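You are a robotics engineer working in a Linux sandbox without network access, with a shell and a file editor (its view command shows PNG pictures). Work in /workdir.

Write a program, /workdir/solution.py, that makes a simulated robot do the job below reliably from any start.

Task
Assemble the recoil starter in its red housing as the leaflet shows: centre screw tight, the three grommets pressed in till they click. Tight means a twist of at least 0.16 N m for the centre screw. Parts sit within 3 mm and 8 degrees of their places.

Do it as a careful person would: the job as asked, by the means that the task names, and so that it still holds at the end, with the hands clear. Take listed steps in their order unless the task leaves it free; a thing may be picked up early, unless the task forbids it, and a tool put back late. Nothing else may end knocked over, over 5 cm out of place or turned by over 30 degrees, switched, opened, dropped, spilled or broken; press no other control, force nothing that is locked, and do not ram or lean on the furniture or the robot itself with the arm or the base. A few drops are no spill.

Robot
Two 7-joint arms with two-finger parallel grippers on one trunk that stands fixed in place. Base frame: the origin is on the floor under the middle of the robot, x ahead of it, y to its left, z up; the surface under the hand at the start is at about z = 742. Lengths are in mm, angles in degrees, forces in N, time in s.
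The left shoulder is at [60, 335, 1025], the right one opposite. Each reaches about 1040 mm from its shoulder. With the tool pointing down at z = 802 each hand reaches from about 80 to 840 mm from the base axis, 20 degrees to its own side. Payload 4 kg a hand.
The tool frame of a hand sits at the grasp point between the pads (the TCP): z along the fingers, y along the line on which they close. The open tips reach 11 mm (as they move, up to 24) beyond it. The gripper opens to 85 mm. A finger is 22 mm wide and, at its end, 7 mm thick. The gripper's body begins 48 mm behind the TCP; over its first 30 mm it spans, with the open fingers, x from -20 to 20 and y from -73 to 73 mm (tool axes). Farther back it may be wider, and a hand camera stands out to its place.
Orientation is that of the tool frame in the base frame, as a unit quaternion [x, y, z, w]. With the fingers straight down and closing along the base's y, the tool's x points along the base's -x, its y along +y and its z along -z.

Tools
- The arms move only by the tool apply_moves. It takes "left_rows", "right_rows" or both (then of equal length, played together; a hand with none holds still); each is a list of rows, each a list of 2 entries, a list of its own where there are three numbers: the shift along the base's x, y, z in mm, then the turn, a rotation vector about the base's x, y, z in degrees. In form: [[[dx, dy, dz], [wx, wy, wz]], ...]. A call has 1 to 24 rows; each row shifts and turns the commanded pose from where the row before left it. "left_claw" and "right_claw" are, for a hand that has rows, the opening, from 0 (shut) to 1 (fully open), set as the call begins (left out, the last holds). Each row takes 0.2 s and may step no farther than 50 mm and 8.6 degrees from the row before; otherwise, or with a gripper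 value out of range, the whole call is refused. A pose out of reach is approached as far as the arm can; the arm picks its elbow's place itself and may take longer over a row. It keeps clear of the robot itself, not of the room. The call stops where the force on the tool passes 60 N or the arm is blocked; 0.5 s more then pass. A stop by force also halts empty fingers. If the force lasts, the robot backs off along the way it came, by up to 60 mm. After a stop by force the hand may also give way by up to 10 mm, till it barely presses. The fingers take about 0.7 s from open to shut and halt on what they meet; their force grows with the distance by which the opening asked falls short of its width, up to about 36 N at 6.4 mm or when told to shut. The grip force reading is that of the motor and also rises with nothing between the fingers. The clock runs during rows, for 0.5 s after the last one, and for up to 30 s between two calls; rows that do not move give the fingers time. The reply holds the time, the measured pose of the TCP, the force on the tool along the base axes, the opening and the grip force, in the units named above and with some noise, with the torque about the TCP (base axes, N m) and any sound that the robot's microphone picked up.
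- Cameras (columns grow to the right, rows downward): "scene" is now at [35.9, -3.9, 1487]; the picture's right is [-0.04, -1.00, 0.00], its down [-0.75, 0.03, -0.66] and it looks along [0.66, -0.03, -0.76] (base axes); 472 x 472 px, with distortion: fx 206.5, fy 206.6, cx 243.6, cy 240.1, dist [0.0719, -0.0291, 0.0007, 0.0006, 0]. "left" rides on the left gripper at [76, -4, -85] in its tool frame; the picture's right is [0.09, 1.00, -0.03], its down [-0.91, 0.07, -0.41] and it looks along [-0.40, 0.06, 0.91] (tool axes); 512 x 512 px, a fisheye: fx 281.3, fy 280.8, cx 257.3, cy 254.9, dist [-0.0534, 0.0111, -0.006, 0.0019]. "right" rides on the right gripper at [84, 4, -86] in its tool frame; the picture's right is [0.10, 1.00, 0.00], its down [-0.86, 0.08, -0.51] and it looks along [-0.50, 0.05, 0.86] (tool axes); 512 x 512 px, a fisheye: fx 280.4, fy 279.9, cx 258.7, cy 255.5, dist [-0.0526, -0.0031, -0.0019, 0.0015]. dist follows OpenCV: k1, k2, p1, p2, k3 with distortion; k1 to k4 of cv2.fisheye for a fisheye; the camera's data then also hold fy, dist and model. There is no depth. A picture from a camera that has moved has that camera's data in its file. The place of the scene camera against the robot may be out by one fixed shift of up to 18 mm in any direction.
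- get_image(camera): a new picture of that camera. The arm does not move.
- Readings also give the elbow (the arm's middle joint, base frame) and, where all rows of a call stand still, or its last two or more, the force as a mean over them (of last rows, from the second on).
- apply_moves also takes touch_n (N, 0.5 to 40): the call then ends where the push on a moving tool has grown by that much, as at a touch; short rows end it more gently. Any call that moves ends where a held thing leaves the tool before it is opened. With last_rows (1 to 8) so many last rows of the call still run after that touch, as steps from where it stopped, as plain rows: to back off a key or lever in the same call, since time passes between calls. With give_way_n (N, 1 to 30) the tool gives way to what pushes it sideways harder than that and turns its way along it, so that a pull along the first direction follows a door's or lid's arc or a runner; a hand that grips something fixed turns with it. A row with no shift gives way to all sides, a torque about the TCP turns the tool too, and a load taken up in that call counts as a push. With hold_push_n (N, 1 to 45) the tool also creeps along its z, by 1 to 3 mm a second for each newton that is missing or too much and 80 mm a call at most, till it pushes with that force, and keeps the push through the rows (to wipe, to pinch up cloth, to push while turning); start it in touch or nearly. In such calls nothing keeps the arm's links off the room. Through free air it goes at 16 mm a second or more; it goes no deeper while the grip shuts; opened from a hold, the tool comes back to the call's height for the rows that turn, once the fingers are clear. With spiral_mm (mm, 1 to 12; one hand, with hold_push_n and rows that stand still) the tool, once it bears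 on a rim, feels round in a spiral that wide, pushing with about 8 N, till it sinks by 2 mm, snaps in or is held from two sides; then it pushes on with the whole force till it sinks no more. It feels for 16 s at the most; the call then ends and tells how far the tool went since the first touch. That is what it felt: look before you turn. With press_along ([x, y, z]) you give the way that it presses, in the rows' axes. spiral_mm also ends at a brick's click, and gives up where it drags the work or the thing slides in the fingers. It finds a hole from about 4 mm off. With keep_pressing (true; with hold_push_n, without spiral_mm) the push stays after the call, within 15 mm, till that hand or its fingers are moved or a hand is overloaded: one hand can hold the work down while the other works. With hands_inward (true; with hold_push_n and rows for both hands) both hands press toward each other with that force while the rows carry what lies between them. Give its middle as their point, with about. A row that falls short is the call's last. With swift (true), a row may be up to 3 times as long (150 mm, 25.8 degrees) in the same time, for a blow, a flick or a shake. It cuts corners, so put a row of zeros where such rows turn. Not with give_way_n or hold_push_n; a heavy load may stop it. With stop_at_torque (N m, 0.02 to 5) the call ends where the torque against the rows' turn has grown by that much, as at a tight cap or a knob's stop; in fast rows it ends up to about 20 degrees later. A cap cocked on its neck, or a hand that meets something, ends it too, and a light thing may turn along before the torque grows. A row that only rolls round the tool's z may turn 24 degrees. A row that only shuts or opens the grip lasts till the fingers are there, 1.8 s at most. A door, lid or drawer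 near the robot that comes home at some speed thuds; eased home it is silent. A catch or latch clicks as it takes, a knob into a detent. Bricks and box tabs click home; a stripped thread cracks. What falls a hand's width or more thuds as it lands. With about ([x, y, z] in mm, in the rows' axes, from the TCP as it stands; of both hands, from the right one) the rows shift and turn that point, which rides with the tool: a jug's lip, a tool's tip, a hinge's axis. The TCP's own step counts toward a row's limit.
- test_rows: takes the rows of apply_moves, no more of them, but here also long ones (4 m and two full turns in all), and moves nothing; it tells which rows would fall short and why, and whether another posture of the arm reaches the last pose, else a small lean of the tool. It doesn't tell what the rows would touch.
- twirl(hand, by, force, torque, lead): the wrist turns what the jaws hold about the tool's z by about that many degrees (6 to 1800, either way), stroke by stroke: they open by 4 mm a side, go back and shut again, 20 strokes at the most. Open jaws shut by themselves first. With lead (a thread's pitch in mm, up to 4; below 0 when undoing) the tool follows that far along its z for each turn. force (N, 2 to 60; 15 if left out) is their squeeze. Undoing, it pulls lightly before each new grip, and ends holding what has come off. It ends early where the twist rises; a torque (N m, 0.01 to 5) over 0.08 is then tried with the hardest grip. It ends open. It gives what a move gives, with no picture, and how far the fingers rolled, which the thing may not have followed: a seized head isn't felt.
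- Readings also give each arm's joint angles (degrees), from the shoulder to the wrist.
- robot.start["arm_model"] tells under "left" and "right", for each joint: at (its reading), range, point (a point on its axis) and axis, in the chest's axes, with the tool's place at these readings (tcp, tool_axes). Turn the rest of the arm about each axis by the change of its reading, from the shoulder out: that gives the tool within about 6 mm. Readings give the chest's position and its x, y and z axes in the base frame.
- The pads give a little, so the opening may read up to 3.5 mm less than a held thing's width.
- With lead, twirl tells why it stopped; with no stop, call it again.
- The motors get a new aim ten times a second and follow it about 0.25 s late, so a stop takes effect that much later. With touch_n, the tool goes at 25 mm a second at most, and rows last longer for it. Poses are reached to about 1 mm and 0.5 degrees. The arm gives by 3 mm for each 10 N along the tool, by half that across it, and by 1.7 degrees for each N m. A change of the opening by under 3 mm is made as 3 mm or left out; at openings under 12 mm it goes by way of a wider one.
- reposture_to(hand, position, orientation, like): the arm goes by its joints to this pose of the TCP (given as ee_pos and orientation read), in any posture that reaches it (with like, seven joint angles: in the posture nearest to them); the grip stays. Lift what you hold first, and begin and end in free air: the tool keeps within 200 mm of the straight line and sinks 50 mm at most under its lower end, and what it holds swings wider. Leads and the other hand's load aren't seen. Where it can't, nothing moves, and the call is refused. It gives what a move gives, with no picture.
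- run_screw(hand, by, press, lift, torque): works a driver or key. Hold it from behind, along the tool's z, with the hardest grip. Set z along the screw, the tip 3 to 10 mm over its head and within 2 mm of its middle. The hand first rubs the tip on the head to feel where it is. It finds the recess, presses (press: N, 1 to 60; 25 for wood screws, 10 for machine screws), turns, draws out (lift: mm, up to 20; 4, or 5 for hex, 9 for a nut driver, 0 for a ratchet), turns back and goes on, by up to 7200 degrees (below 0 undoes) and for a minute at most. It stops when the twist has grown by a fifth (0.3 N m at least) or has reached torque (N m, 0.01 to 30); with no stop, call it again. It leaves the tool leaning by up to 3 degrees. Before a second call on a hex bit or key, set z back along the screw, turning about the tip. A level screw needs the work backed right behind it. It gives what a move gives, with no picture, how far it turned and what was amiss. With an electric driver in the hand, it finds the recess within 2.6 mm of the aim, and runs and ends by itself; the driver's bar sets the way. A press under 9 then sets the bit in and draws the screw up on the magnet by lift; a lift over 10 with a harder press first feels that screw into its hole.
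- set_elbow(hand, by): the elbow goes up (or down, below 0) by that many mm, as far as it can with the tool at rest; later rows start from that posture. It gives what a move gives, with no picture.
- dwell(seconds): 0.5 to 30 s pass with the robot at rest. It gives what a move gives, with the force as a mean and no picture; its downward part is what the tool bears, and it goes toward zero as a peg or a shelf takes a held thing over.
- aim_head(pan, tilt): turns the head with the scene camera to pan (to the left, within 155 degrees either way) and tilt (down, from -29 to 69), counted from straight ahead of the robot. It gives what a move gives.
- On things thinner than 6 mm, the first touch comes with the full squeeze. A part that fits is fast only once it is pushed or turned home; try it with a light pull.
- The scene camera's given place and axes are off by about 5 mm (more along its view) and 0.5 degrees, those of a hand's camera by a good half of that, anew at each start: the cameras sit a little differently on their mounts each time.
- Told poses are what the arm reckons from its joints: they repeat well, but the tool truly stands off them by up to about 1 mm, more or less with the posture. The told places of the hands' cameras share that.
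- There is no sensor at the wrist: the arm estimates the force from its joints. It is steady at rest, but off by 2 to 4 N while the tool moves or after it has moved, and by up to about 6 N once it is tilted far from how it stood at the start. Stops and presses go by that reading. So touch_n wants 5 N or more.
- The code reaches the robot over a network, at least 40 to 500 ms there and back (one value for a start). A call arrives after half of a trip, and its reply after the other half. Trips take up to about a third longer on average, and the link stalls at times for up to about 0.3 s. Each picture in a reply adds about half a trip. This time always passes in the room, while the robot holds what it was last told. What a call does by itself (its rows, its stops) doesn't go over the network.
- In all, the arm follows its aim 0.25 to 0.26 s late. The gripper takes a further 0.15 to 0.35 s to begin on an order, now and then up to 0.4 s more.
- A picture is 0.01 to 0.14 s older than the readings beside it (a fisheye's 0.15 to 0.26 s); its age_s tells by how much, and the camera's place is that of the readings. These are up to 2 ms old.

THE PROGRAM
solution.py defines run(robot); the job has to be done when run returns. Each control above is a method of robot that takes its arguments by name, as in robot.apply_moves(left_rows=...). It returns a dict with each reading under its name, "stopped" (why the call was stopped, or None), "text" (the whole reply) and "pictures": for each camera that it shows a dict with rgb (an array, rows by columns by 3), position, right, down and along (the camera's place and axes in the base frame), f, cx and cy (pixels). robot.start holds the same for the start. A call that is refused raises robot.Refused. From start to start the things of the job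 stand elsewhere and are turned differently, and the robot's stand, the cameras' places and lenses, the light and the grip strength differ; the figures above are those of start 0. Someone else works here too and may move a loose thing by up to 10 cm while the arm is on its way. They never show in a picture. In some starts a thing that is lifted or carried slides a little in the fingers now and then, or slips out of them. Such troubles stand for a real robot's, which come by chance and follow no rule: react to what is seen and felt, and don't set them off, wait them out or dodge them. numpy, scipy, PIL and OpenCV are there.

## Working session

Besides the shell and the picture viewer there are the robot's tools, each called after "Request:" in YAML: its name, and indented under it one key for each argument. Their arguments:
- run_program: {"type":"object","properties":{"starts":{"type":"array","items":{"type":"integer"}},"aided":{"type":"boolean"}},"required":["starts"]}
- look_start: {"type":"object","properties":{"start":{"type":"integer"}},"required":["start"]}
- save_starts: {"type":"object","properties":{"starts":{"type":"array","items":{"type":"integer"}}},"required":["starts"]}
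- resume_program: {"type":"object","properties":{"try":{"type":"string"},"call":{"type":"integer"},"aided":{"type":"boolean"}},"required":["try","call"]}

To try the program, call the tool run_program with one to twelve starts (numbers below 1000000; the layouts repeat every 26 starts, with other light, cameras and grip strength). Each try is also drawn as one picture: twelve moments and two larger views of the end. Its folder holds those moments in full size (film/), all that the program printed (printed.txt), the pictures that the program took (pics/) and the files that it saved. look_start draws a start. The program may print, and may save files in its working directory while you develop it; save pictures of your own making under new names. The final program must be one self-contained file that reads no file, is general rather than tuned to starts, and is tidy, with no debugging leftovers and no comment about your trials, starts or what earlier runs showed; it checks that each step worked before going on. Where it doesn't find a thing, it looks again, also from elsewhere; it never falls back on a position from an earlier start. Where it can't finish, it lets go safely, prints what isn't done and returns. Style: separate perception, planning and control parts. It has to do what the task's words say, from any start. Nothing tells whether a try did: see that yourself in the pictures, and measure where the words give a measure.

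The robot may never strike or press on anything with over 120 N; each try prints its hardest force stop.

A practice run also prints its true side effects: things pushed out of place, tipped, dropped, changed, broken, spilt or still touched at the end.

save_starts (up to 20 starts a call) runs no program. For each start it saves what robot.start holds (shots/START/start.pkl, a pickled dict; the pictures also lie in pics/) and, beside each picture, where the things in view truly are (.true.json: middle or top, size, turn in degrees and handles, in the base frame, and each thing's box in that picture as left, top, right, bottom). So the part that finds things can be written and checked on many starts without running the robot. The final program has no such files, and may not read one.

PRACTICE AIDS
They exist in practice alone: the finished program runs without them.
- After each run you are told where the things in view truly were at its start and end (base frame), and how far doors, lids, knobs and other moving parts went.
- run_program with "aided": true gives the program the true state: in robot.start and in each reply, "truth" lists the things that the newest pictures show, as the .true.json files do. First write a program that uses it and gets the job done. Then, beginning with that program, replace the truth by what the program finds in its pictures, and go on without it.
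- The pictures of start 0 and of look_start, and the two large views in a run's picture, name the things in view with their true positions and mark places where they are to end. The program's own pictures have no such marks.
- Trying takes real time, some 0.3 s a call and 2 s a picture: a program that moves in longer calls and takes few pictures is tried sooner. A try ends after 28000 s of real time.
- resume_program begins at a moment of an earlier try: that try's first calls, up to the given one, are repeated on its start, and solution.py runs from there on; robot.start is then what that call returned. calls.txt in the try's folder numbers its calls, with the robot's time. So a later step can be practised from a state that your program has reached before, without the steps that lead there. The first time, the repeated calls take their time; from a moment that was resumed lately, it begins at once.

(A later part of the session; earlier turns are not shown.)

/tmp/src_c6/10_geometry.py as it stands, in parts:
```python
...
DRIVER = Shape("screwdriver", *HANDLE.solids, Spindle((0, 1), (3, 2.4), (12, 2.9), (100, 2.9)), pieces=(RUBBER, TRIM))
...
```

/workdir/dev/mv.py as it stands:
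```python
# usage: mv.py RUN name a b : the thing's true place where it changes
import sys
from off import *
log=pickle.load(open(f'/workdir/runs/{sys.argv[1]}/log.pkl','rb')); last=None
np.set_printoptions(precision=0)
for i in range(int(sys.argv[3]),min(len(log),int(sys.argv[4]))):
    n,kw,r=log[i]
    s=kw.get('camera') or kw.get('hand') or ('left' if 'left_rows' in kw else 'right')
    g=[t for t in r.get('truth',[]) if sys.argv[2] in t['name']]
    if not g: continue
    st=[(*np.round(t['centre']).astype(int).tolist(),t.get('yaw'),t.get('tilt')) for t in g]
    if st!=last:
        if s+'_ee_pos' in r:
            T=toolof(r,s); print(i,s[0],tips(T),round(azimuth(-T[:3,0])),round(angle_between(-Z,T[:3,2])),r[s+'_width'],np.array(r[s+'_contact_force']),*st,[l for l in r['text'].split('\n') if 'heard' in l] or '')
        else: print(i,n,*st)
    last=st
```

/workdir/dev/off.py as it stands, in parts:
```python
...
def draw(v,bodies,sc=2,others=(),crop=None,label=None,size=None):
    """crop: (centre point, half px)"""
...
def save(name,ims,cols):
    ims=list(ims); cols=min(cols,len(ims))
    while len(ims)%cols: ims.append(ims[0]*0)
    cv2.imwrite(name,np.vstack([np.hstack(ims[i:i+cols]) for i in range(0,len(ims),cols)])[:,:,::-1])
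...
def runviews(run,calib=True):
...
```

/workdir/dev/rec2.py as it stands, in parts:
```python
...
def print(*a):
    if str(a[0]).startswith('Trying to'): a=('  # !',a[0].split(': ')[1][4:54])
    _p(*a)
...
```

```bash
cd /workdir && grep "see driver" runs/040_start28/dbg.txt | head -5; grep -n "radius" src/10_geometry.py | tail -5; cat > /tmp/a.py <<'E'
from off import *
print(DRIVER.radius)
V,log=runviews('040_start26')
ims=[draw(V[a],[],sc=.8,label=str(a)) for a in [k for k in V if k>166][1:6:2]]
save('/tmp/a.png',ims,3)
E
./py /tmp/a.py; ./py dev/mv.py 040_start26 'red starter' 150 360 | cut -c1-100 | head
```

```text
  see driver [ 760.1 -109.6  741.7] 86 89 0.54
  see driver [ 763.5 -110.9  741.7] 86 79 0.59
  see driver [ 761.4 -110.8  736.8] 85 78 0.73
  see driver [ 780.7 -127.3  735.6] 84 82 0.54
  see driver [583.5  68.  728.3] 85 -118 0.06
106:                    count = int(np.clip(radius * 5, 16, 96))
108:                    yield (self.at + radius * bearing(angles) + height * Z, bearing(angles + 90),
123:    """An upright solid of revolution, given by pairs of height and radius."""
210:    def radius(self):
266:        return np.hypot(norm(self.middle - other.middle), np.radians(angle) * self.shape.radius / 2)
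16.5
150 get_image (659, 16, 765, -87.0, 0)
165 l [789.  89. 846.] 66 50 60.1 [-0. -2.  0.] (653, 10, 765, -94.0, 0) 
222 l [691.  79. 772.] 116 8 51.2 [-1.  1.  2.] (652, 10, 765, -94.0, 0) 
238 l [691.  78. 772.] 116 9 44.5 [-1. -0.  1.] (652, 9, 765, -94.0, 0) 
262 l [691.  77. 772.] 117 9 51.2 [ 1. -2.  0.] (652, 9, 765, -93.0, 0) 
281 l [691.  77. 772.] 116 10 51.2 [ 2. -1.  1.] (650, 7, 765, -92.0, 0) 
300 l [691.  77. 772.] 116 9 51.2 [ 0. -2.  1.] (649, 7, 765, -92.0, 0) 
321 l [691.  79. 768.] 116 8 51.2 [ 1. -1. -1.] (648, 5, 765, -91.0, 0) 
339 l [692.  77. 747.] 116 9 43.9 [-1. -1.  2.] (647, 2, 765, -91.0, 0) 
```

View /tmp/a.png

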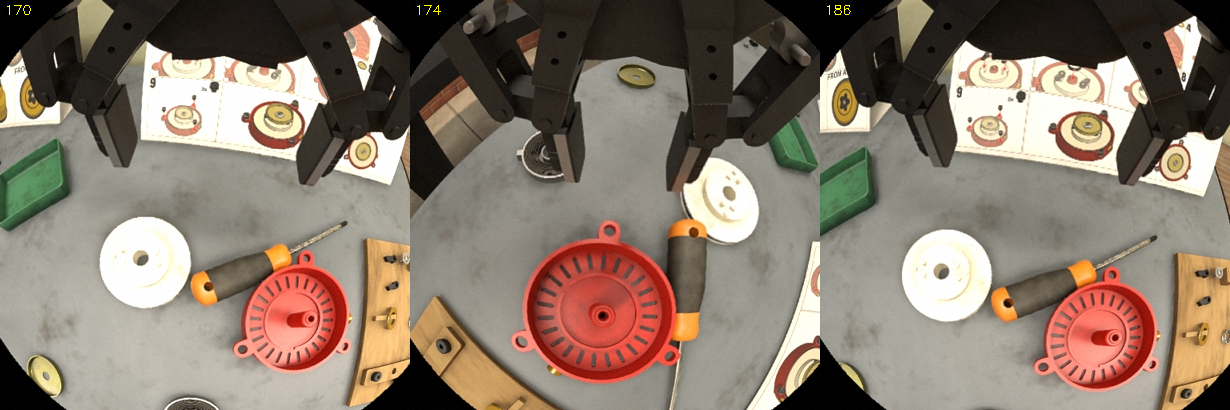

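```bash
cd /workdir && ls && wc src/*.py && cat mk.sh final.sh && ls runs 2>/dev/null | tail -5
```

```text
__pycache__
dev
final.sh
mk.sh
pics
py
runs
shots
solution.py
src
start0
   376   1988  15835 src/10_geometry.py
   310   1906  15849 src/20_vision.py
   404   2710  22763 src/25_scene.py
   485   3167  23589 src/30_planning.py
   200    888   8428 src/40_control.py
   529   2583  25150 src/50_task.py
  2304  13242 111614 total
#!/bin/bash
# usage: mk.sh [extra files]  -> joins the sources into solution.py
cat /workdir/src/*.py "$@" > /workdir/solution.py; cat /workdir/src/*.py > /workdir/dev/core.py
#!/bin/bash
cat /workdir/src/*.py | grep -v '#D$' > /workdir/solution.py; python -m py_compile /workdir/solution.py; wc -l /workdir/solution.py
039_start28
039_start37
039_start61
040_start26
040_start28
```

```bash
cd /workdir && cat src/50_task.py
```

```text
# =============================================================================
# Control: the job
# =============================================================================

ATTEMPTS = 10
PARKED_JOINTS = (-40, 16, -42, 103, 12, 67, 158)
SURVEY = (((550, 300), (650, 200), (570, 80)), ((570, 0), (670, -100), (570, -180)))
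PECKS = ((0, 0), (0, 0), (1.1, 0), (-1.1, 0), (0, 0.9), (0, -0.9), (2.1, 0), (-2.1, 0))
SURVEY_SHIFTS = ((0, 0), (-60, -40), (40, 50))


class Job:
    def __init__(self, robot):
        self.arms = [Arm(robot, "left"), Arm(robot, "right")]
        self.arm = None
        self.scene = Scene()
        self.last_seen = None
        self.grasp = None
        self.driver_home = None
        self.failures = 0

    # ---- Looking ----

    @property
    def clear_height(self):
        return self.scene.floor + (240 if self.arm and self.arm.load and self.arm.load.shape is DRIVER else 82)

    def park(self, arm):
        sense = arm.reach.sense
        arm.travel(pose((420, 380 * sense, 1000), attitude(15 * sense)), self.clear_height + 40, FULL_OPENING)
        arm.take_posture(PARKED_JOINTS)

    def use(self, arm):
        if arm is not self.arm:
            self.park(next(other for other in self.arms if other is not arm))
            self.arm = arm
        return arm

    def use_nearest(self, point):
        if self.arm is None or not self.arm.load and point[1] * self.arm.reach.sense < -90:
            self.use(self.arms[int(point[1] < 0)])
        return self.arm

    def look_down(self, point, height, opening=FULL_OPENING):
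        """A view with the camera about over the point and the hand this high above the bench."""
        arm = self.arm
        target = pose((min(point[0] + 50, 730), point[1], self.scene.floor + height), attitude(0))
        arm.travel(raised(target, self.clear_height), self.clear_height + 20, None if arm.load else opening)
        return arm.look()

    def look_round(self, point, height, count=2, width=1.0):
        """Views of the point from its left, its right and its front."""
        self.use_nearest(point)
        offsets = width * height * np.array([(0.1, 0.36, 0), (0.1, -0.36, 0), (-0.43, 0, 0)])
        return [self.look_down(point + offset, height) for offset in offsets[:count]]

    def study(self, near, opening=None):
        """Two close views of the spot under a pose, ending at that pose."""
        arm, high = self.arm, raised(near, self.clear_height)
        arm.travel(second_viewpoint(arm.reach, high), self.clear_height, opening)
        first = arm.look()
        arm.travel(near, self.clear_height)
        return [first, arm.look()]

    def survey(self):
        """Finds the housing, the tray and the things that lie as they were laid out."""
        scene, views, shift = self.scene, [], SURVEY_SHIFTS[self.failures % len(SURVEY_SHIFTS)]
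        for arm, spots in zip(self.arms, SURVEY):
            self.park(self.use(arm))
            views += [self.look_down(np.add(spot, shift), 173, opening) for spot, opening in zip(spots, (55, 70, 85))]
            arm.calibrate(views[-3:])
        if not (scene.find_housing(views) and scene.find_tray(views[3:])):
            scene.housing = None
            raise Trouble("the housing and the tray were not found")
        for shape in (PULLEY, CASSETTE, PLATE):
            scene.find_laid_out(views[:3], shape, scene.housing.position + 180 * Y, 330)
        close = [self.look_down(scene.tray.point(along * Y), 115) for along in (-60, 0, 60)]
        for shape in (*[GROMMET] * 3, PAWL, PAWL, SHIM, SPRING, SCREW):
            scene.find_laid_out(close, shape, scene.tray.position, 130)
        scene.find_driver(views[1:5], scene.housing.position, 280)
        scene.record, scene.surveyed = views + close, list(scene.loose)

    def search(self, shape, spot, pitch):
        """Looks for a thing round one spot.  Tells whether it is there."""
        scene = self.scene
        views = self.look_round(spot + 12 * self.failures * bearing(110 * self.failures), 0.77 * pitch, 3)
        if shape is DRIVER:
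            return scene.find_driver(views, spot, 280)
        return any(scene.confirm(self.look_round(stray.middle, 0.65 * pitch, 3, 2), stray)
                   for stray in scene.strays(views, shape, spot, 0.85 * pitch))

    def find(self, shape):
        """The loose things of this shape.  If one is missing, looks for it, outward from where it was last seen."""
        scene, large = self.scene, shape in (DRIVER, PULLEY, CASSETTE, PLATE)
        home, pitch = (scene.housing.position + 150 * Y, 210) if large else (scene.tray.position, 150)
        needed = max(1, [step.shape for step in (STACK + MOUNTS)[len(scene.seated):]].count(shape))

        def search_layout():
            if shape is not DRIVER:
                scene.find_laid_out(self.look_round(home, 0.8 * pitch, 3), shape, home, 330 if large else 130)

        if len(scene.parts(shape)) < needed and self.last_seen is None:
            search_layout()
        if len(scene.parts(shape)) < needed:
            start = home if self.last_seen is None else self.last_seen
            spots = [start + pitch * np.array([x, y, 0]) for x, y in product((0, -0.8, 0.8), (0, -1, 1, 2))]
            spots = sorted((spot for spot in spots if scene.covers(spot, 15)), key=lambda spot: norm(spot - start))
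            for spot in spots[:1] if scene.parts(shape) else spots:
                if self.search(shape, spot, pitch):
                    break
        if not scene.parts(shape):
            search_layout()
        if not scene.parts(shape):
            scene.doubted.clear()
            raise Lost(f"the {shape.name} was not found")
        return scene.parts(shape)

    def follow_part(self, views, part):
        self.last_seen = part.middle
        seen = self.scene.follow_part(views, part)
        if seen is None:
            self.scene.doubted.append(part)
            raise Trouble(f"the {part.shape.name} is no longer where it was")
        return seen

    def follow_housing(self, views):
        """Tells whether the views show the housing about where it was.  If not, finds it anew."""
        scene = self.scene
        if scene.follow_housing(views):
            return True
        for shift in (0 * X, -80 * X, 90 * Y, -90 * Y):
            if scene.find_housing(self.look_round(scene.housing.position + shift, 190)):
                return False
        raise Trouble("the housing was not found")

    # ---- Fitting the parts ----

    def approach(self, step, detour_cost):
        """Chooses a part and an arm, goes over the part, and plans the grasp by a close look."""
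        def plan(arm, part):
            return plan_fitting(arm.reach, self.scene, part, step, detour_cost)

        options = [(arm, part, plan(arm, part)) for part in self.find(step.shape) for arm in self.arms]
        arm, part, grasp = min(options, key=lambda o: o[2].cost - o[0].reach.sense * o[1].position[1] / 100)
        self.last_seen = part.middle
        if grasp.pick is not None:
            self.use(arm)
            part = self.follow_part(self.study(shifted(righted(grasp.pick, 20), 25 * Z), grasp.opening + 25), part)
            grasp = plan(arm, part)
        if grasp.pick is None:
            self.scene.loose.remove(part)
            self.scene.doubted.append(part)
            raise Trouble(f"the {step.shape.name} cannot be gripped as it lies")
        print('  grasp', arm.side, round(grasp.cost, 1), *[np.round(np.hstack(arm.reach.split(t))[[0, 1, 3]]) for t in (grasp.pick, grasp.place)], part.local(transform(grasp.pick, Z * tip_reach(grasp.width))), round(grasp.opening - grasp.width), grasp.detour)  #D
        return part, grasp

    def drag(self, part, grasp):
        """From just over the part: slides it along with shut fingertips on its top."""
        arm = self.arm
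        self.scene.loose.remove(part)
        arm.travel(shifted(grasp.pick, 15 * Z), self.scene.floor + 45, 0)
        arm.settle(shifted(grasp.pick, 6 * Z), 0.6)
        if arm.lower(grasp.pick[2, 3] - 9):
            arm.press(8)
            arm.move(arm.reach.leaned(shifted(arm.aim, grasp.shove)), step=3, rest=1)
            self.last_seen = part.middle + grasp.shove
        arm.lift_off(20)

    def grip(self, part, grasp):
        """From just over the part: shuts the fingers on it and lifts it."""
        arm, self.grasp = self.arm, grasp
        pick, hover = arm.reach.leaned(grasp.pick), 24 if part.shape is DRIVER else 14
        self.scene.loose.remove(part)
        self.scene.doubted.append(part)
        self.scene.failed_picks.append(grasp.pick)
        arm.travel(shifted(pick, (hover + 7) * Z), self.scene.floor + 45, grasp.opening)
        arm.settle(shifted(pick, hover * Z), 0.5)
        touched = arm.lower(pick[2, 3] - (5 if grasp.push else 0))
        print('  down', touched, tips(arm.tool) - tips(pick))  #D
        if touched and arm.tool[2, 3] > pick[2, 3] + 2.5:
            raise Trouble(f"the fingers met something over the {part.shape.name}")
        if grasp.push:
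            arm.press(grasp.push)
        arm.wait(6, 0)
        view = arm.look()
        print('  width', round(arm.width - grasp.width, 1))  #D
        if not -3.5 < arm.width - grasp.width < 2.5:
            raise Trouble(f"the fingers missed the {part.shape.name}")
        self.scene.doubted, self.scene.failed_picks = [], []
        arm.load = part.carried(inv(view.tool)).moved(-Y * transform(inv(view.tool), tips(pick))[1])
        self.check_load([view])
        aside = way_out(part, self.scene.loose)
        if aside.any():
            print('  aside', aside)  #D
            arm.lift_off(1.2)
            arm.move(shifted(arm.aim, aside), step=2, rest=1)
        arm.lift_off(20)

    def check_load(self, views):
        """Updates the held thing's pose in the fingers by the last of the views."""
        arm, view = self.arm, views[-1]
        if arm.width < max(self.grasp.width - 6, 2):
            raise Dropped(f"the {arm.load.shape.name} slipped out of the fingers")
        view.held = []
        load = in_fingers(view, arm.load.carried(view.tool)).carried(inv(view.tool))
        print('  load', load.position - arm.load.position, turn_vector(load.frame @ inv(arm.load.frame)), round(load.support, 2), arm.width)  #D
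        arm.load = load
        for view in views:
            view.held = [load.carried(view.tool)]

    def insert(self, step):
        arm, scene, lead = self.arm, self.scene, step.lead * self.scene.housing.scale

        def placing():
            return placing_pose(arm.reach, arm.load, scene.seat(step), self.grasp.place, lead)

        for count, peck in enumerate(PECKS):
            views = self.study(shifted(placing(), (lead + 10) * Z))
            self.check_load(views)
            if not self.follow_housing(views):
                continue
            if step.base is PULLEY:
                scene.follow_pulley(views)
            place = placing()
            aside = turn(Z * arm.reach.split(place)[1]) @ (*peck, 0)
            miss = arm.settle(shifted(place, aside + (lead + 3) * Z), 0.3)
            touched = arm.lower(place[2, 3] - 1.5, step=1.5)
            print('  insert', miss, touched, tips(arm.tool) - tips(place), round(arm.push), 'call', len(arm.robot.log) - 1)  #D
            if arm.tool[2, 3] - place[2, 3] < self.grasp.slack + 1.2 + 0.25 * count:
                return
            arm.lift_off(10)
        raise Trouble(f"the {step.shape.name} does not go in")

    def straighten_pulley(self):
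        """Turns the pulley back by the held pawl, if fitting the pawl has turned it."""
        arm, scene = self.arm, self.scene
        arm.lift_off(0.8)
        for _ in range(2):
            yaw = scene.follow_pulley([arm.look()])
            if abs(yaw) < 2.5:
                break
            arm.move(turned(arm.aim, -yaw * Z, scene.housing.position), step=1, rest=2)

    def in_place(self, step):
        """Tells whether views from above show the part of this step in its seat."""
        views = self.look_round(self.scene.seat(step).position, 110)
        return self.follow_housing(views) and self.scene.sits(views, step)

    def inspect(self, step):
        """Backs away from the part of this step, and tells whether it is seen in its seat."""
        arm = self.arm
        arm.rise(30, rest=2)
        views = [arm.look()]
        arm.travel(second_viewpoint(arm.reach, raised(arm.aim, self.clear_height)), self.clear_height, FULL_OPENING)
        views.append(arm.look())
        return self.follow_housing(views) and self.scene.sits(views, step) or self.in_place(step)

    def fit_part(self, step):
        seat = self.scene.seat(step).position
        if self.last_seen is None or norm((self.last_seen - seat)[:2]) > 15 or not self.in_place(step):
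            self.bring(step)
        self.scene.enter(step)

    def bring(self, step):
        for detour_cost in (35, 40, 45, 50, 55, 60, 70, 100, np.inf):
            part, grasp = self.approach(step, detour_cost)
            if not grasp.width:
                self.drag(part, grasp)
                continue
            self.grip(part, grasp)
            if not grasp.detour:
                break
            self.put_down(grasp.place, self.clear_height, grasp.shove)
        for arm in self.arms:
            arm.sounds.clear()
        self.insert(step)
        if step.base is PULLEY:
            self.straighten_pulley()
        self.arm.release(self.grasp.opening)
        self.last_seen = self.scene.seat(step).position
        if not self.inspect(step):
            raise Trouble(f"the {step.shape.name} does not sit in its place")

    # ---- The screw ----

    def housing_turn(self):
        """How far the housing has turned clockwise since it was last seen."""
        before = self.scene.housing.yaw
        if not self.scene.follow_housing([self.arm.look()]):
            raise Trouble("the housing has moved")
        return wrap(before - self.scene.housing.yaw, 120)

    def run_down(self):
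        """Runs the screw down with the fingers, stroke by stroke, till it takes the housing along."""
        scene = self.scene

        def on_flange(arm, height):
            point = scene.housing.point(FLANGE_HOME * Z) + height * Z
            yaw = azimuth(point - arm.reach.shoulder) + (195 if arm.side == "left" else 5)
            return arm.reach.leaned(pose(point + 24 * Z, attitude(yaw)))

        arm = self.use(min(self.arms, key=lambda arm: (round(angle_between(-Z, on_flange(arm, 7)[:3, 2])), arm is not self.arm)))
        heights, opening = [8.0], 10 * scene.housing.scale + HEAD_PLAY
        for _ in range(22):
            arm.travel(on_flange(arm, heights[-1] + 12), 0 if len(heights) > 1 else self.clear_height, opening)
            if not self.follow_housing([arm.look()]):
                raise Trouble("the housing has moved")
            arm.settle(on_flange(arm, heights[-1] + 6), 0.8)
            home = on_flange(arm, 0)[2, 3]
            if not arm.lower(home - 4, step=1.5):
                raise Trouble("the fingers do not meet the screw")
            heights.append(arm.tool[2, 3] - home)
            spot = arm.press(9)
            arm.wait(5, 0)
            print('  stroke', round(heights[-1], 1), arm.width, round(arm.push))  #D
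            seated = len(heights) > 6 and max(heights[-5:]) < 1.5 and heights[-5] - heights[-1] < 0.6
            for angle in () if arm.width < 7 else [100] * 2 if heights[-1] > 1.8 else [33] * 6:
                arm.bear(9, spot, angle)
                if angle < 60 and self.housing_turn() > 4:
                    seated = True
                    break
            arm.release(opening)
            arm.lift_off(10)
            if seated:
                return
        raise Trouble("the screw does not run down")

    def take_driver(self, driver, slant, most_roll):
        arm = self.use(self.arms[0])
        pick = driver_grip(arm.reach, driver, slant, most_roll)
        if pick is not None:
            above = shifted(pick, 45 * Z)
            arm.travel(shifted(above, (-80, 0, 40)), self.clear_height + 20, DRIVER_OPENING)
            views = [arm.look()]
            arm.travel(above, self.clear_height)
            driver = self.follow_part([*views, arm.look()], driver)
            pick = driver_grip(arm.reach, driver, slant, most_roll + 4)
        if pick is None:
            raise Trouble("the screwdriver is out of reach")
        print('  driver grip', *arm.reach.split(pick), round(arm.reach.spare(pick)), round(driver.scale, 3))  #D
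        self.grip(driver, Grasp(0, pick, pick, 32.5 * driver.scale, DRIVER_OPENING))
        self.driver_home = self.driver_home or driver

    def shift_driver(self, driver, target):
        """Takes the screwdriver from above, where the arm reaches farthest, and lays it at the target."""
        reach = self.arms[0].reach
        for slant in (82, -82):
            place = driver_grip(reach, target, slant, 32)
            if place is not None and driver_grip(reach, driver, slant, 28) is not None:
                self.take_driver(driver, slant, 28)
                return self.put_down(place, 0 if lies_near(driver, target, 50, 35) else self.scene.floor + 110)
        raise Trouble("the screwdriver is out of reach")

    def find_driver(self):
        """Looks for the screwdriver afresh, beginning where it was last seen."""
        for driver in self.scene.parts(DRIVER):
            self.scene.loose.remove(driver)
            self.last_seen = driver.middle
        return self.find(DRIVER)[0]

    def fetch_driver(self):
        driver, home = self.find_driver(), self.driver_home
        astray = home and not lies_near(driver, home, 60, 35)
        handy = handy_place(self.arms[0].reach, home if astray else driver, self.scene.bodies(driver))
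        if handy is None:
            raise Trouble("there is no room to take up the screwdriver")
        if handy.apart(driver) > 0.1:
            print('  shift driver', handy.middle - driver.middle, round(angle_between(handy.axis, driver.axis)))  #D
            self.shift_driver(driver, handy)
            driver = self.find_driver()
        self.take_driver(driver, DRIVER_SLANT, 16)

    def set_tip(self, peck):
        """Stands the screwdriver in the screw's recess, at the beginning of a stroke.  Gives the stroke's length."""
        arm, scene, views = self.arm, self.scene, []
        head = scene.housing.point((FLANGE_HOME + 4) * Z)
        first, last = driving_sweep(arm.reach, arm.load, head)
        for yaw in (first - 70, first):
            arm.travel(driving_pose(arm.load, head + 25 * Z, yaw), 0 if views or arm.held.tilt < 15 else self.clear_height)
            views.append(arm.look())
        self.check_load(views)
        if arm.load.support < 0.44 - 0.04 * self.failures:
            raise Trouble("the screwdriver has slid in the fingers")
        if not self.follow_housing(views):
            return 0
        head = scene.housing.point((FLANGE_HOME + 4) * Z)
        arm.settle(driving_pose(arm.load, head + turn(Z * first) @ (*peck, 4), first), 0.4)
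        touched = arm.lower(arm.tool[2, 3] - 14, step=1.5)
        print('  tip', touched, arm.point - head, round(first), round(last), 'call', len(arm.robot.log) - 1)  #D
        return first - last if touched else 0

    def tighten(self):
        """Turns the screw with the screwdriver till the housing, pressed on the bench, turns along."""
        self.fetch_driver()
        arm = self.arm
        for peck in PECKS[:6]:
            sweep = self.set_tip(np.multiply(peck, 2))
            if not sweep:
                continue
            spot, following = arm.press(20), 0
            for _ in range(int(sweep / 8)):
                if arm.wrist_play < 10 or following == 2:
                    break
                arm.bear(20, spot, 8)
                following = following + 1 if self.housing_turn() > 4 else 0
                print('  drive', arm.point - spot, arm.force.round())  #D
            arm.lift_off(25)
            if following == 2:
                return
        raise Trouble("the screw does not come tight")

    def return_driver(self):
        """Lays the screwdriver down, and sees to it that it lies about as it did at first."""
        if self.arm.load:
            self.put_down(self.grasp.pick, self.clear_height)
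        for _ in range(3):
            driver, home = self.find_driver(), self.driver_home
            print('  driver off', driver.middle - home.middle, angle_between(driver.axis, home.axis))  #D
            if lies_near(driver, home, 32, 22):
                return
            self.shift_driver(driver, home)
        raise Trouble("the screwdriver does not stay in its place")

    # ---- The grommets ----

    def press_grommet(self, step):
        """Presses a grommet home with shut fingers, while the other hand keeps the housing from tipping."""
        scene = self.scene
        presser, holder = self.arms[::1 if scene.seat(step).position[1] > scene.housing.position[1] else -1]

        def poses():
            return pressing_poses(presser.reach, holder.reach, scene.housing, scene.seat(step))

        def clicked():
            return any(arm.heard("snap", "click") for arm in self.arms)

        if clicked():
            return
        self.use(presser)
        if not self.follow_housing([self.look_down(scene.housing.position + side * Y, 120) for side in (40, -40)]):
            raise Trouble("the housing has moved")
        try:
            for arm, tool in zip((presser, holder), poses()):
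                arm.travel(shifted(tool, 14 * Z), self.clear_height, 0)
                arm.settle(shifted(tool, 7 * Z), 1.0)
                print('  over', arm.side, np.round(np.hstack(arm.reach.split(tool))), arm.point - tips(tool))  #D
            for arm, push in ((holder, 16), (presser, 10)):
                if not arm.lower(arm.tool[2, 3] - 12):
                    raise Trouble("the housing has moved")
                spot = arm.press(push)
            for _ in range(14):
                print('  press', presser.point - tips(poses()[0]), presser.force.round(), presser.reply[holder.side + '_contact_force'], extra(presser.reply))  #D
                if clicked() or presser.push > 48:
                    break
                presser.bear(52, spot)
        finally:
            for arm in (presser, holder):
                arm.lift_off(25)
            self.park(holder)
        if not clicked():
            raise Trouble("the grommet has not clicked")

    # ---- Putting it together ----

    def put_down(self, tool, height, shove=None):
        """Lays the held thing down with the tool at this pose.  A shove then pushes it on with one finger."""
        arm = self.arm
        arm.travel(shifted(tool, 12 * Z), height)
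        if shove is not None:
            arm.settle(arm.reach.leaned(shifted(tool, 5 * Z)), 0.8)
        arm.lower(tool[2, 3] - (1 if shove is None else 0))
        self.last_seen = arm.held.middle
        if shove is None:
            arm.release(self.grasp.opening)
        else:
            arm.release(arm.width + 14)
            arm.move(shifted(arm.aim, shove), step=2, rest=2)
        arm.rise(45)

    def recover(self):
        """Empties the hand safely and lifts it clear."""
        arm = self.arm
        try:
            if arm.load and arm.width > 3:
                arm.wait()
                if arm.width > 3:
                    self.put_down(self.grasp.pick, self.clear_height)
        except Trouble as trouble:
            print(f"While putting down: {trouble}.")
        if arm.load:
            self.last_seen = arm.held.middle
        arm.release(arm.width + 7)
        arm.lift_off(30)
        if self.failures > 1:
            self.park(arm)

    def attempt(self, name, action, *arguments):
        """Tries an action till it works.  Tells whether it did."""
        self.last_seen, self.failures = None, 0
        while self.failures < ATTEMPTS:
            print('==', name, len(self.arms[0].robot.log) - 1)  #D
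            try:
                action(*arguments)
                return True
            except Trouble as trouble:
                print(f"Trying to {name}: {trouble}.")
                self.failures += 4 if isinstance(trouble, Lost) else 1
                self.recover()
        return False

    def run(self):
        tasks = [("find the parts", self.survey),
                 *((f"fit the {step.shape.name}", self.fit_part, step) for step in STACK),
                 ("run the screw down", self.run_down),
                 ("tighten the screw", self.tighten),
                 ("put the screwdriver back", self.return_driver)]
        for number, step in enumerate(MOUNTS, 1):
            tasks += [(f"fit grommet {number}", self.fit_part, step), (f"press grommet {number} in", self.press_grommet, step)]
        while tasks and self.attempt(*tasks[0]):
            tasks.pop(0)
        final_views(self)  #D
        for arm in self.arms:
            self.park(arm)
        print("Not done: " + ", ".join(task[0] for task in tasks) + "." if tasks else "The starter is assembled.")


def run(robot):
    Job(robot).run()
```

```bash
cd /workdir && cat src/25_scene.py
```

```text
# =============================================================================
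# Perception: finding and following the things on the bench
# =============================================================================

BENCH_HEIGHT = 742.0
GRAIN = {HANDLE: 3.0, RIM: 2.5, TRAY: 4.0, PULLEY: 1.6, CASSETTE: 1.2, PLATE: 1.2}
FINE_GRAIN = 0.8
LEAST_SUPPORT = {HANDLE: 0.4, DRIVER: 0.4, RIM: 0.5, HOUSING: 0.45, TRAY: 0.55, CASSETTE: 0.45, PULLEY: 0.4, PLATE: 0.55,
                 GROMMET: 0.55, PAWL: 0.42, SHIM: 0.55, SPRING: 0.52, SCREW: 0.48}

# The leans in which a thing rests on a level face, and those in which it may rest against something.
STABLE = {CASSETTE: (0,), SHIM: (0,), PULLEY: (0,), PAWL: (0, 180, 90, -90), SPRING: (0, 90), PLATE: (0, 180),
          SCREW: (0, 63, 180), GROMMET: (0, 90, 180), DRIVER: (86.5,)}
PROPPED = {CASSETTE: (18, 38, 60), SHIM: (20, 45, 68), PULLEY: (14, 30, 48), PAWL: (0, 180, 90, -90), SPRING: (25, 55),
           PLATE: (18, 38, 60), SCREW: (25, 0, 45, 95, 140), GROMMET: (30, 0, 65, 120)}
PAWL_DROOP = 6.5


def resting(shape, scale, level, rotation=np.eye(3)):
    """The body over the origin, turned like this, with its lowest point at the level."""
    body = Body(shape, pose(rotation=rotation), scale)
    return body.moved(Z * (level - body.cloud[:, 2].min()))


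def stands(part):
    """Tells whether the part stands on a stem."""
    return part.shape in (SCREW, GROMMET) and part.tilt < 12


def clearance(bodies, points):
    """How far each point lies from the nearest of the bodies; negative inside one."""
    return np.min([body.shape.distance(body.local(points)) for body in bodies], 0)


def is_seen(body, strictness=1.0):
    """Tells whether the pictures bear the body out.  On its side, a small part shows fainter edges."""
    if body is None:
        return False
    allowance = {SCREW: (1, 0.52, 1.15), GROMMET: (1, 0.8, 1)}.get(body.shape, (1, 1, 1))[round(body.tilt / 95)]
    return body.support >= strictness * allowance * LEAST_SUPPORT[body.shape]


def nearest_views(views, point, count):
    seeing = [view for view in views if view.sees(point[None])[0]]
    return sorted(seeing, key=lambda view: norm(view.eye - point))[:count]


def mark_bearing(views, body, radius, height, weights, others=()):
    """The bearing on a circle round the body's axis at which a tone stands out from its neighbours."""
    points = body.point(radius * bearing(np.arange(360.0)) + height * Z)
    contrast = np.zeros(360)
    for view in views:
        seen = view.sees(points, others)
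        tone = np.full(360, np.nan)
        tone[seen] = windows(view.tones @ weights, view.project(points[seen]), 0).ravel()
        tone = np.mean([np.roll(tone, k) for k in range(-3, 4)], 0)
        contrast += np.nan_to_num(tone - np.maximum(np.roll(tone, 12), np.roll(tone, -12)))
    return contrast


def orient(views, body, others=()):
    """Turns a nearly round body about its axis till its small features match the pictures."""
    if body.shape is CASSETTE:
        return body.spun(mark_bearing(views, body, 32.5, 11, Z - 150 * X, others).argmax() + 90)
    if body.shape is HOUSING:
        return body.spun(120 * mark_bearing(views, body, 58, 25, Y - X, [body])[::120].argmax())
    if body.shape is RIM:
        return body.at(orient(views, replace(body, shape=LUGS)).frame)
    if body.shape in (LUGS, PULLEY):
        options = [body.spun(angle) for angle in np.arange(0, body.shape.period, 3.75) - body.shape.period / 2]
        return max(options, key=lambda option: sum(view.match(option, 0, others).item() for view in views))
    return body


def refine(views, body, spread, reach=4.0, others=()):
    """The body's pose by the pictures, from a guess that is up to reach mm off."""
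    body = triangulate(views, body, reach, spread, others)
    body = fit(views, body, spread, reaches=(4, 3, 2.5, 2), others=others)
    return fit(views, orient(views, body, others), spread, reaches=(2.5, 2, 1.5, 1.5), others=others)


def locate(views, guesses, centre, radius, spread, known=(), others=(), count=4):
    """The likeliest pose of a thing within the radius, or None."""
    grain = GRAIN.get(guesses[0].shape, FINE_GRAIN)
    centre = np.array([centre[0], centre[1], guesses[0].middle[2]])
    rough = [body for view in views for body in search(view, guesses, centre, radius, grain, known)]
    found = distinct(rough, 3 * grain, count)
    for reach in (4 * grain, 2 * grain):
        found = [refine(nearest_views(views, body.middle, 4), body, spread, reach, others) for body in found]
    return max((body for body in found if body.shape is not PAWL or evenness(views, body, others) > 0.4),
               key=lambda body: body.support, default=None)


def evidence(views, body, others=()):
    """Like the support, but it favours the pose that explains more edges."""
    return (body.support - 0.2) * np.sqrt(sum(len(view.outline(body, others)[0]) for view in views))


def identify(views, guesses, spread, others):
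    """The pose that best explains the pictures, from guesses at how a thing is turned where it lies."""
    reach, options = 7 * GRAIN.get(guesses[0].shape, FINE_GRAIN), []
    for guess in guesses:
        body = triangulate(views, guess, reach, spread, others)
        options.append(replace(body, support=np.mean([view.match(body, 1, others).max() for view in views])))
    found = [refine(views, body, spread, 1, others) for body in distinct(options, 0.5, 7)]
    return max(found, key=lambda body: (is_seen(body), evidence(views, body, others)))


def changes(views, earlier, centre, radius, known, former):
    """Three spots, level with the centre, where the views show edges that are neither old nor of known things."""
    steps = np.arange(-radius, radius, 1.0)
    points = centre + np.stack(np.meshgrid(steps, steps, [0]), -1)[:, :, 0]

    def edginess(view):
        strength = cv2.remap(abs(view.edge_directions), (view.project(points) + MARGIN).astype(np.float32), None, 1)
        seen = view.sees(points.reshape(-1, 3)).reshape(strength.shape)
        return np.where(seen, cv2.GaussianBlur(strength, (0, 0), 4), np.nan)

    def free_of(bodies):
        mask = np.ones(points.shape[:2])
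        for body in bodies:
            hull = cv2.convexHull(np.round((body.cloud - points[0, 0])[:, :2]).astype(np.int32))
            cv2.polylines(cv2.fillConvexPoly(mask, hull, 0), [hull], True, 0, 8)
        return mask

    now, before = (np.array([edginess(view) for view in group]) for group in (views, earlier))
    change = np.nan_to_num(np.fmin.reduce(now) - 1.5 * np.fmin.reduce(before) * free_of(former))
    change *= (np.isfinite(now).sum(0) > 1) * free_of(known)
    peaks = change * (change == cv2.dilate(change, np.ones((17, 17))))
    return list(points.reshape(-1, 3)[np.argsort(-peaks, axis=None)[:3]])


def in_fingers(view, body):
    """The pose of a held thing by its own hand's view.  A part may have slid along the pads."""
    axes = view.tool[:3, :3]
    if body.shape is DRIVER:
        return fit([view], body, (1, 1.5, 0.5, 1, 2, 1), axes)
    kept = fit([view], body, (1, 0.5, 0.3, 0.5, 2, 3), axes)
    turns = product([0], range(-14, 15, 7), range(-18, 19, 3) if body.shape.period else [0])
    starts = [slide(view, kept.at(turned(kept.frame, axes @ angles, tips(view.tool))), 10) for angles in turns]
    slid = max((fit([view], kept, (3, 0.5, 0.5, 1, 10, 10), axes, start=start) for start in distinct(starts, 0.7, 4)),
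               key=lambda option: option.support)
    print('  in hand', round(kept.support, 2), round(slid.support, 2), (slid.middle - kept.middle) @ axes, turn_vector(slid.frame @ inv(kept.frame)) @ axes)  #D
    return slid if 1 - slid.support < 0.8 * (1 - kept.support) else kept


class Scene:
    """What is known of the bench: the housing, the tray, the loose things and the fitted parts."""

    def __init__(self):
        self.housing = self.tray = None
        self.loose = []
        self.seated = []
        self.doubted = []
        self.failed_picks = []
        self.record = []
        self.housing_record = []
        self.surveyed = []

    @property
    def floor(self):
        return self.housing.position[2] if self.housing else BENCH_HEIGHT

    @property
    def fitted(self):
        return self.contents(self.housing)

    @property
    def decoys(self):
        """What was faintly like a part, and could not be picked up time and again."""
        return [body for body in self.doubted
                if body.support < 0.75 and sum(norm(body.middle - other.middle) < 7 for other in self.doubted) > 2]

    def contents(self, housing):
        return [part.carried(housing.frame) for part in self.seated]

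    def bodies(self, *without):
        return [body for body in (self.housing, self.tray, *self.fitted, *self.loose)
                if body is not None and body not in without]

    def obstacles(self, *without):
        return [*self.bodies(*without), replace(self.housing, shape=ROPE_EYE)]

    def covers(self, point, margin=0):
        return WORK_AREA.distance(self.tray.local(point) * (1, 1, 0)) < margin

    def parts(self, shape):
        return [part for part in self.loose if part.shape is shape]

    def find_housing(self, views):
        scales = [self.housing.scale] if self.housing else (0.9, 0.96, 1.02, 1.08)
        guesses = [resting(RIM, scale, self.floor).spun(yaw) for scale in scales for yaw in (0, 40, 80)]
        spread = (10, 10, 2, 0, 0, 10) if self.housing else (10, 10, 10, 0, 0, 10, 5)
        rim = locate(views, guesses, np.mean([view.eye for view in views], 0), 350, spread, count=2)
        if rim is not None:
            near = nearest_views(views, rim.middle, 4)
            rims = [refine(near, replace(rim, scale=rim.scale * change), spread, others=self.contents(rim))
                    for change in ([1] if self.housing else (0.95, 0.975, 1, 1.025, 1.05))]
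            rim = max(rims, key=lambda body: body.support)
            print('  find housing', rim.position, round(rim.scale, 3), round(rim.support, 2))  #D
        if is_seen(rim):
            self.housing = orient(views, replace(rim, shape=HOUSING))
        return is_seen(rim)

    def find_tray(self, views):
        guesses = [resting(TRAY, self.housing.scale, self.floor).spun(yaw) for yaw in range(0, 360, 5)]
        tray = locate(views, guesses, self.housing.position, 330, (10, 10, 2, 0, 0, 5), [self.housing])
        self.tray = tray if is_seen(tray) else self.tray
        print('  find tray', tray and (tray.position, round(tray.support, 2)))  #D
        return is_seen(tray)

    def laid_out(self, shape):
        """The poses in which a part can have been laid out, over the origin."""
        scale, top = self.housing.scale, self.floor + 10 * self.housing.scale
        if shape in (CASSETTE, PULLEY, PLATE):
            return [resting(shape, scale, self.floor)]
        if shape is PAWL:
            return [resting(shape, scale, top).spun(yaw) for yaw in range(0, 360, 15)]
        if shape is SHIM:
            rib = self.tray.frame[:3, 0]
            return [resting(shape, scale, top + 8 * scale),
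                    *(resting(shape, scale, top, turn(rib * lean)) for lean in (-26, -17, 0, 17, 26))]
        return [resting(shape, scale, top + rise * scale) for rise in ((0, 4.8) if shape is SCREW else (0,))]

    def find_laid_out(self, views, shape, centre, radius):
        self.add(locate(views, self.laid_out(shape), centre, radius, self.spread(shape),
                        [self.housing, *self.loose, *self.decoys], self.bodies()), 0.8)

    def level_under(self, point):
        """The height of the uppermost known face under a point."""
        plumb = point * (1, 1, 0) + np.arange(self.floor, point[2], 0.5)[:, None] * Z
        return plumb[clearance(self.bodies(), plumb) < 0.25, 2].max(initial=self.floor)

    def exposed(self, part):
        """The part's points, without those of a stem that stands in a hole of the tray."""
        if stands(part) and self.tray.shape.distance(self.tray.local(part.point(4 * Z))) < 0:
            return part.cloud[norm(part.local(part.cloud)[:, :2], axis=1) > 4.5]
        return part.cloud

    def fallen(self, shape, leans, spot):
        """The part at this spot, with each of these leans in each direction."""
        level = self.level_under(spot + 5 * Z)
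        bodies = [resting(shape, self.housing.scale, level,
                          turn(Z * yaw) @ turn(Y * lean) @ turn(-Z * PAWL_DROOP * bearing(lean)[1]))
                  for lean in leans
                  for yaw in range(0, 360, 20 if lean % 180 > 50 or shape is PAWL else 45 if lean % 180 else 360)]
        return [body.moved((spot - body.middle) * (1, 1, 0)) for body in bodies]

    def identify(self, views, shape, spot):
        """How the part lies at this spot: in a stable pose, unless another one fits clearly better."""
        others = self.bodies()
        stable = identify(views, self.fallen(shape, STABLE[shape], spot), (5, 5, 1, 0.2, 0.2, 10), others)
        propped = identify(views, [guess.moved(spot - guess.middle) for guess in self.fallen(shape, PROPPED[shape], spot)],
                           (5, 5, 5, 12, 12, 12), others)
        return propped if propped.support > max(stable.support + 0.1, LEAST_SUPPORT[shape]) else stable

    def novelty(self, views, part, strictness=1.0):
        """How much better the views bear the part out than those of the survey; zero if it cannot lie there."""
        others, cloud = self.bodies(), self.exposed(part)
        gap = min(cloud[:, 2].min() - self.floor, clearance(others, cloud).min())
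        second = sorted(support([view], part, others) for view in views)[-2]
        lookalikes = [*(body.middle for body in (*self.loose, *self.decoys)), *self.housing.point(EARS + 24 * Z)]
        taken = norm(lookalikes - part.middle, axis=1).min() < 7
        if (abs(gap) > 4 or second < 0.6 * part.support or taken or not is_seen(part, strictness)
                or evenness(views, part, others) < 0.45 * strictness):
            return 0.0
        if any(norm(body.middle - part.middle) < body.shape.radius + 8 for body in self.surveyed):
            return part.support - 0.15
        inside = norm((part.middle - self.housing.position)[:2]) < 60
        record = nearest_views(inside and self.housing_record or self.record, part.middle, 3) or self.record
        earlier = refine(record, part, (1.5, 1.5, 1.5, 0, 0, 0), 2, others)
        return part.support - earlier.support * min(1, evenness(record, earlier, others) / 0.7)

    def strays(self, views, shape, centre, radius):
        """What may be the part, any way up on the bench, on the tray or in the housing; the likeliest first."""
        grain, others = GRAIN.get(shape, FINE_GRAIN), self.bodies()
        known = [*self.loose, *self.decoys, *(part for part in self.fitted if part.shape is shape)]
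        areas = [(np.append(centre[:2], self.floor + 10), radius)]
        if norm((self.housing.position - centre)[:2]) < radius + 60:
            areas.append((self.housing.point(Z * (38 if len(self.seated) > 2 else 22)), 70))
        rough, leans = [], {*STABLE[shape], *PROPPED[shape][:1 if shape.radius < 20 else None]}
        for (middle, extent), view in product(areas, views):
            guesses = [guess.moved(np.maximum(middle - guess.middle, 0)) for guess in self.fallen(shape, leans, middle)]
            rough += distinct(search(view, guesses, middle, extent, grain, known, self.tray.yaw), 3 * grain, 12)
        rough = [fit(views, triangulate(views, body, 7 * grain, (6, 6, 12), others), (4, 4, 4, 8, 8, 8),
                     reaches=(3, 2, 1.5), others=others) for body in rough if self.covers(body.middle)]
        former = [body for body in self.surveyed if all(norm(body.middle - other.middle) > 6 for other in known)]
        spots = changes(views, self.record, *areas[0], [self.housing, *known], former) if shape.radius < 20 else []
        spots += [body.middle for body in self.doubted[-1:] if norm(body.middle - centre) < 10]
        rough = [replace(body, support=evidence(views, body, others)) for body in rough
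                 if evenness(views, body, others) > 0.3]
        most = len(spots) + 3
        for body in sorted(rough, key=lambda body: -body.support):
            if len(spots) < most and all(norm(body.middle - spot) > 10 * grain for spot in spots):
                spots.append(body.middle)
        found = [self.identify(views, shape, spot) for spot in spots]
        print('  stray', *[(*b.middle.round().astype(int).tolist(), round(b.tilt), round(float(b.support), 2), round(float(self.novelty(views, b)), 2), round(float(evenness(views, b, others)), 2)) for b in found])  #D
        rated = [replace(part, support=self.novelty(views, part, 0.75)) for part in found]
        return [part for part in distinct(rated, 10, 3) if part.support > 0.13]

    def confirm(self, views, stray):
        """Tells whether views from round a stray part bear it out.  If so, enters it."""
        part = self.identify(views, stray.shape, stray.middle)
        print('  confirm', part.middle, round(part.tilt), round(part.support, 2), round(self.novelty(views, part), 2), round(evenness(views, part, self.bodies()), 2))  #D
        if self.novelty(views, part) > 0.18:
            return self.add(part) is not None
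        self.doubted += [stray] * 2
        return False

    def find_driver(self, views, centre, radius):
        guesses = [replace(resting(DRIVER, 1.0, self.floor - 1, turn(Z * yaw) @ turn(Y * lean)), shape=HANDLE)
                   for lean in STABLE[DRIVER] for yaw in range(0, 360, 10)]
        handle = locate(views, guesses, centre, radius, (5, 5, 3, 3, 3, 4, 4))
        driver = handle and fit(views, replace(handle, shape=DRIVER), (2, 2, 2, 1, 1, 1, 1), others=self.bodies())
        return self.add(driver) is not None

    def add(self, part, strictness=1.0):
        """Enters a loose thing, if the pictures bear it out, and gives it back."""
        if part: print('  see', part.shape.name[-6:], part.position, round(part.tilt), round(part.yaw), round(part.support, 2))  #D
        if not (is_seen(part, strictness) and self.covers(part.middle, part.shape.radius / 3)):
            return None
        if part.shape is PULLEY and abs(wrap(part.yaw - self.housing.yaw)) > 90:
            part = part.spun(180)
        self.loose.append(self.grounded(part))
        return self.loose[-1]

    def follow_part(self, views, part):
        """Updates a loose thing and the tray by close views.  Gives None if the thing has gone."""
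        if self.tray and self.tray.shape.distance(self.tray.local(part.middle)) < 40:
            tray = refine(views, self.tray, (2, 2, 2, 0.3, 0.3, 1), 3, self.loose)
            self.tray = tray if is_seen(tray) else self.tray
        self.loose.remove(part)
        spread = self.spread(part.shape)
        if self.lies_flat(part):
            spread = (3, 3, 2, 0.01, 0.01, 6)
        elif all(abs(part.tilt - abs(lean)) > 4 for lean in STABLE[part.shape]):
            spread = (3, 3, 2, 8, 8, 6)
        options = [refine(views, part, spread, reach, self.bodies()) for reach in (6, 1.5)]
        return self.add(max(options, key=lambda option: option.support), 0.85)

    def lies_flat(self, part):
        """Tells whether the part is a shim that lies flat on the bench or on the tray."""
        levels = np.array([self.floor, self.tray.point(10 * Z)[2]])
        return part.shape is SHIM and part.tilt < 4 and abs(part.middle[2] - levels).min() < 3

    def grounded(self, part):
        """The small part, with its pose corrected by the face on which it rests."""
        if stands(part):
            part = part.at(turned(part.frame, swing(part.axis, Z), part.point(13 * Z)))
        lowest = self.exposed(part)[:, 2].min()
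        gap = lowest - self.level_under(np.append(part.middle[:2], lowest + 4.5))
        sunk = gap < 0 and part.shape.radius < 20 and part.shape is not SHIM
        return part.moved(-gap * Z) if abs(gap) < 4 and (sunk or self.lies_flat(part)) else part

    def follow_housing(self, views):
        """Updates the housing's pose.  Tells whether it is still about where it was."""
        depth = 2 if len(views) > 1 else 0.1
        level = self.housing.at(pose(self.housing.position, turn(Z * self.housing.yaw)))
        moved = triangulate(views, level, 6, (5, 5, depth), self.fitted)
        spun = moved.at(orient(views, replace(moved, shape=LUGS)).frame)
        housing = max((fit(views, start, (3, 3, depth, 0.2, 0.2, 4), reaches=(5, 4, 3, 2, 1.5, 1.5),
                           others=self.contents(start)) for start in distinct([moved, spun], 1, 2)),
                      key=lambda body: body.support)
        print('  housing', housing.position - self.housing.position, round(wrap(housing.yaw - self.housing.yaw), 1), round(housing.support, 2))  #D
        if is_seen(housing):
            self.housing = housing
        return is_seen(housing)

    def follow_pulley(self, views):
        """Updates the pulley's pose.  Gives its turn in the housing."""
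        index = [part.shape for part in self.seated].index(PULLEY)
        fitted = self.fitted
        pulley = fit(views, fitted.pop(index), (0.5, 0.5, 0.3, 0.1, 0.1, 4), others=[self.housing, *fitted])
        self.seated[index] = pulley.carried(inv(self.housing.frame))
        print('  pulley', self.seated[index].position, round(self.seated[index].yaw, 1), round(pulley.support, 2))  #D
        return self.seated[index].yaw

    def seat(self, step):
        """The part of this step as it is to sit."""
        base = next(body for body in (self.housing, *self.fitted) if body.shape is step.base)
        return Body(step.shape, pose(base.point(step.place), base.frame[:3, :3]), base.scale).spun(step.yaw)

    def sits(self, views, step):
        """Tells whether the views show the part of this step in its seat."""
        seat = self.seat(step)
        part = refine(views, seat, (2, 2, 4, 2, 2, 5), 5, self.bodies())
        offset = seat.local(part.position)
        spin = wrap(part.yaw - seat.yaw, step.shape.period) if step.shape.period else 0
        print('  sits', offset, round(part.tilt, 1), round(spin, 1), round(part.support, 2))  #D
        sitting = (part.support > 0.7 * LEAST_SUPPORT[step.shape] and norm(offset[:2]) < 2.2 and offset[2] < 2.6
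                   and part.tilt < 8 and abs(spin) < 8)
        if sitting:
            self.housing_record = views
        return sitting

    def enter(self, step):
        self.seated.append(self.seat(step).carried(inv(self.housing.frame)))

    @staticmethod
    def spread(shape):
        tilt = {SHIM: 8, DRIVER: 8, SCREW: 1.5, GROMMET: 1.5}.get(shape, 0.3)
        return 3, 3, 2, tilt, tilt, 6
```

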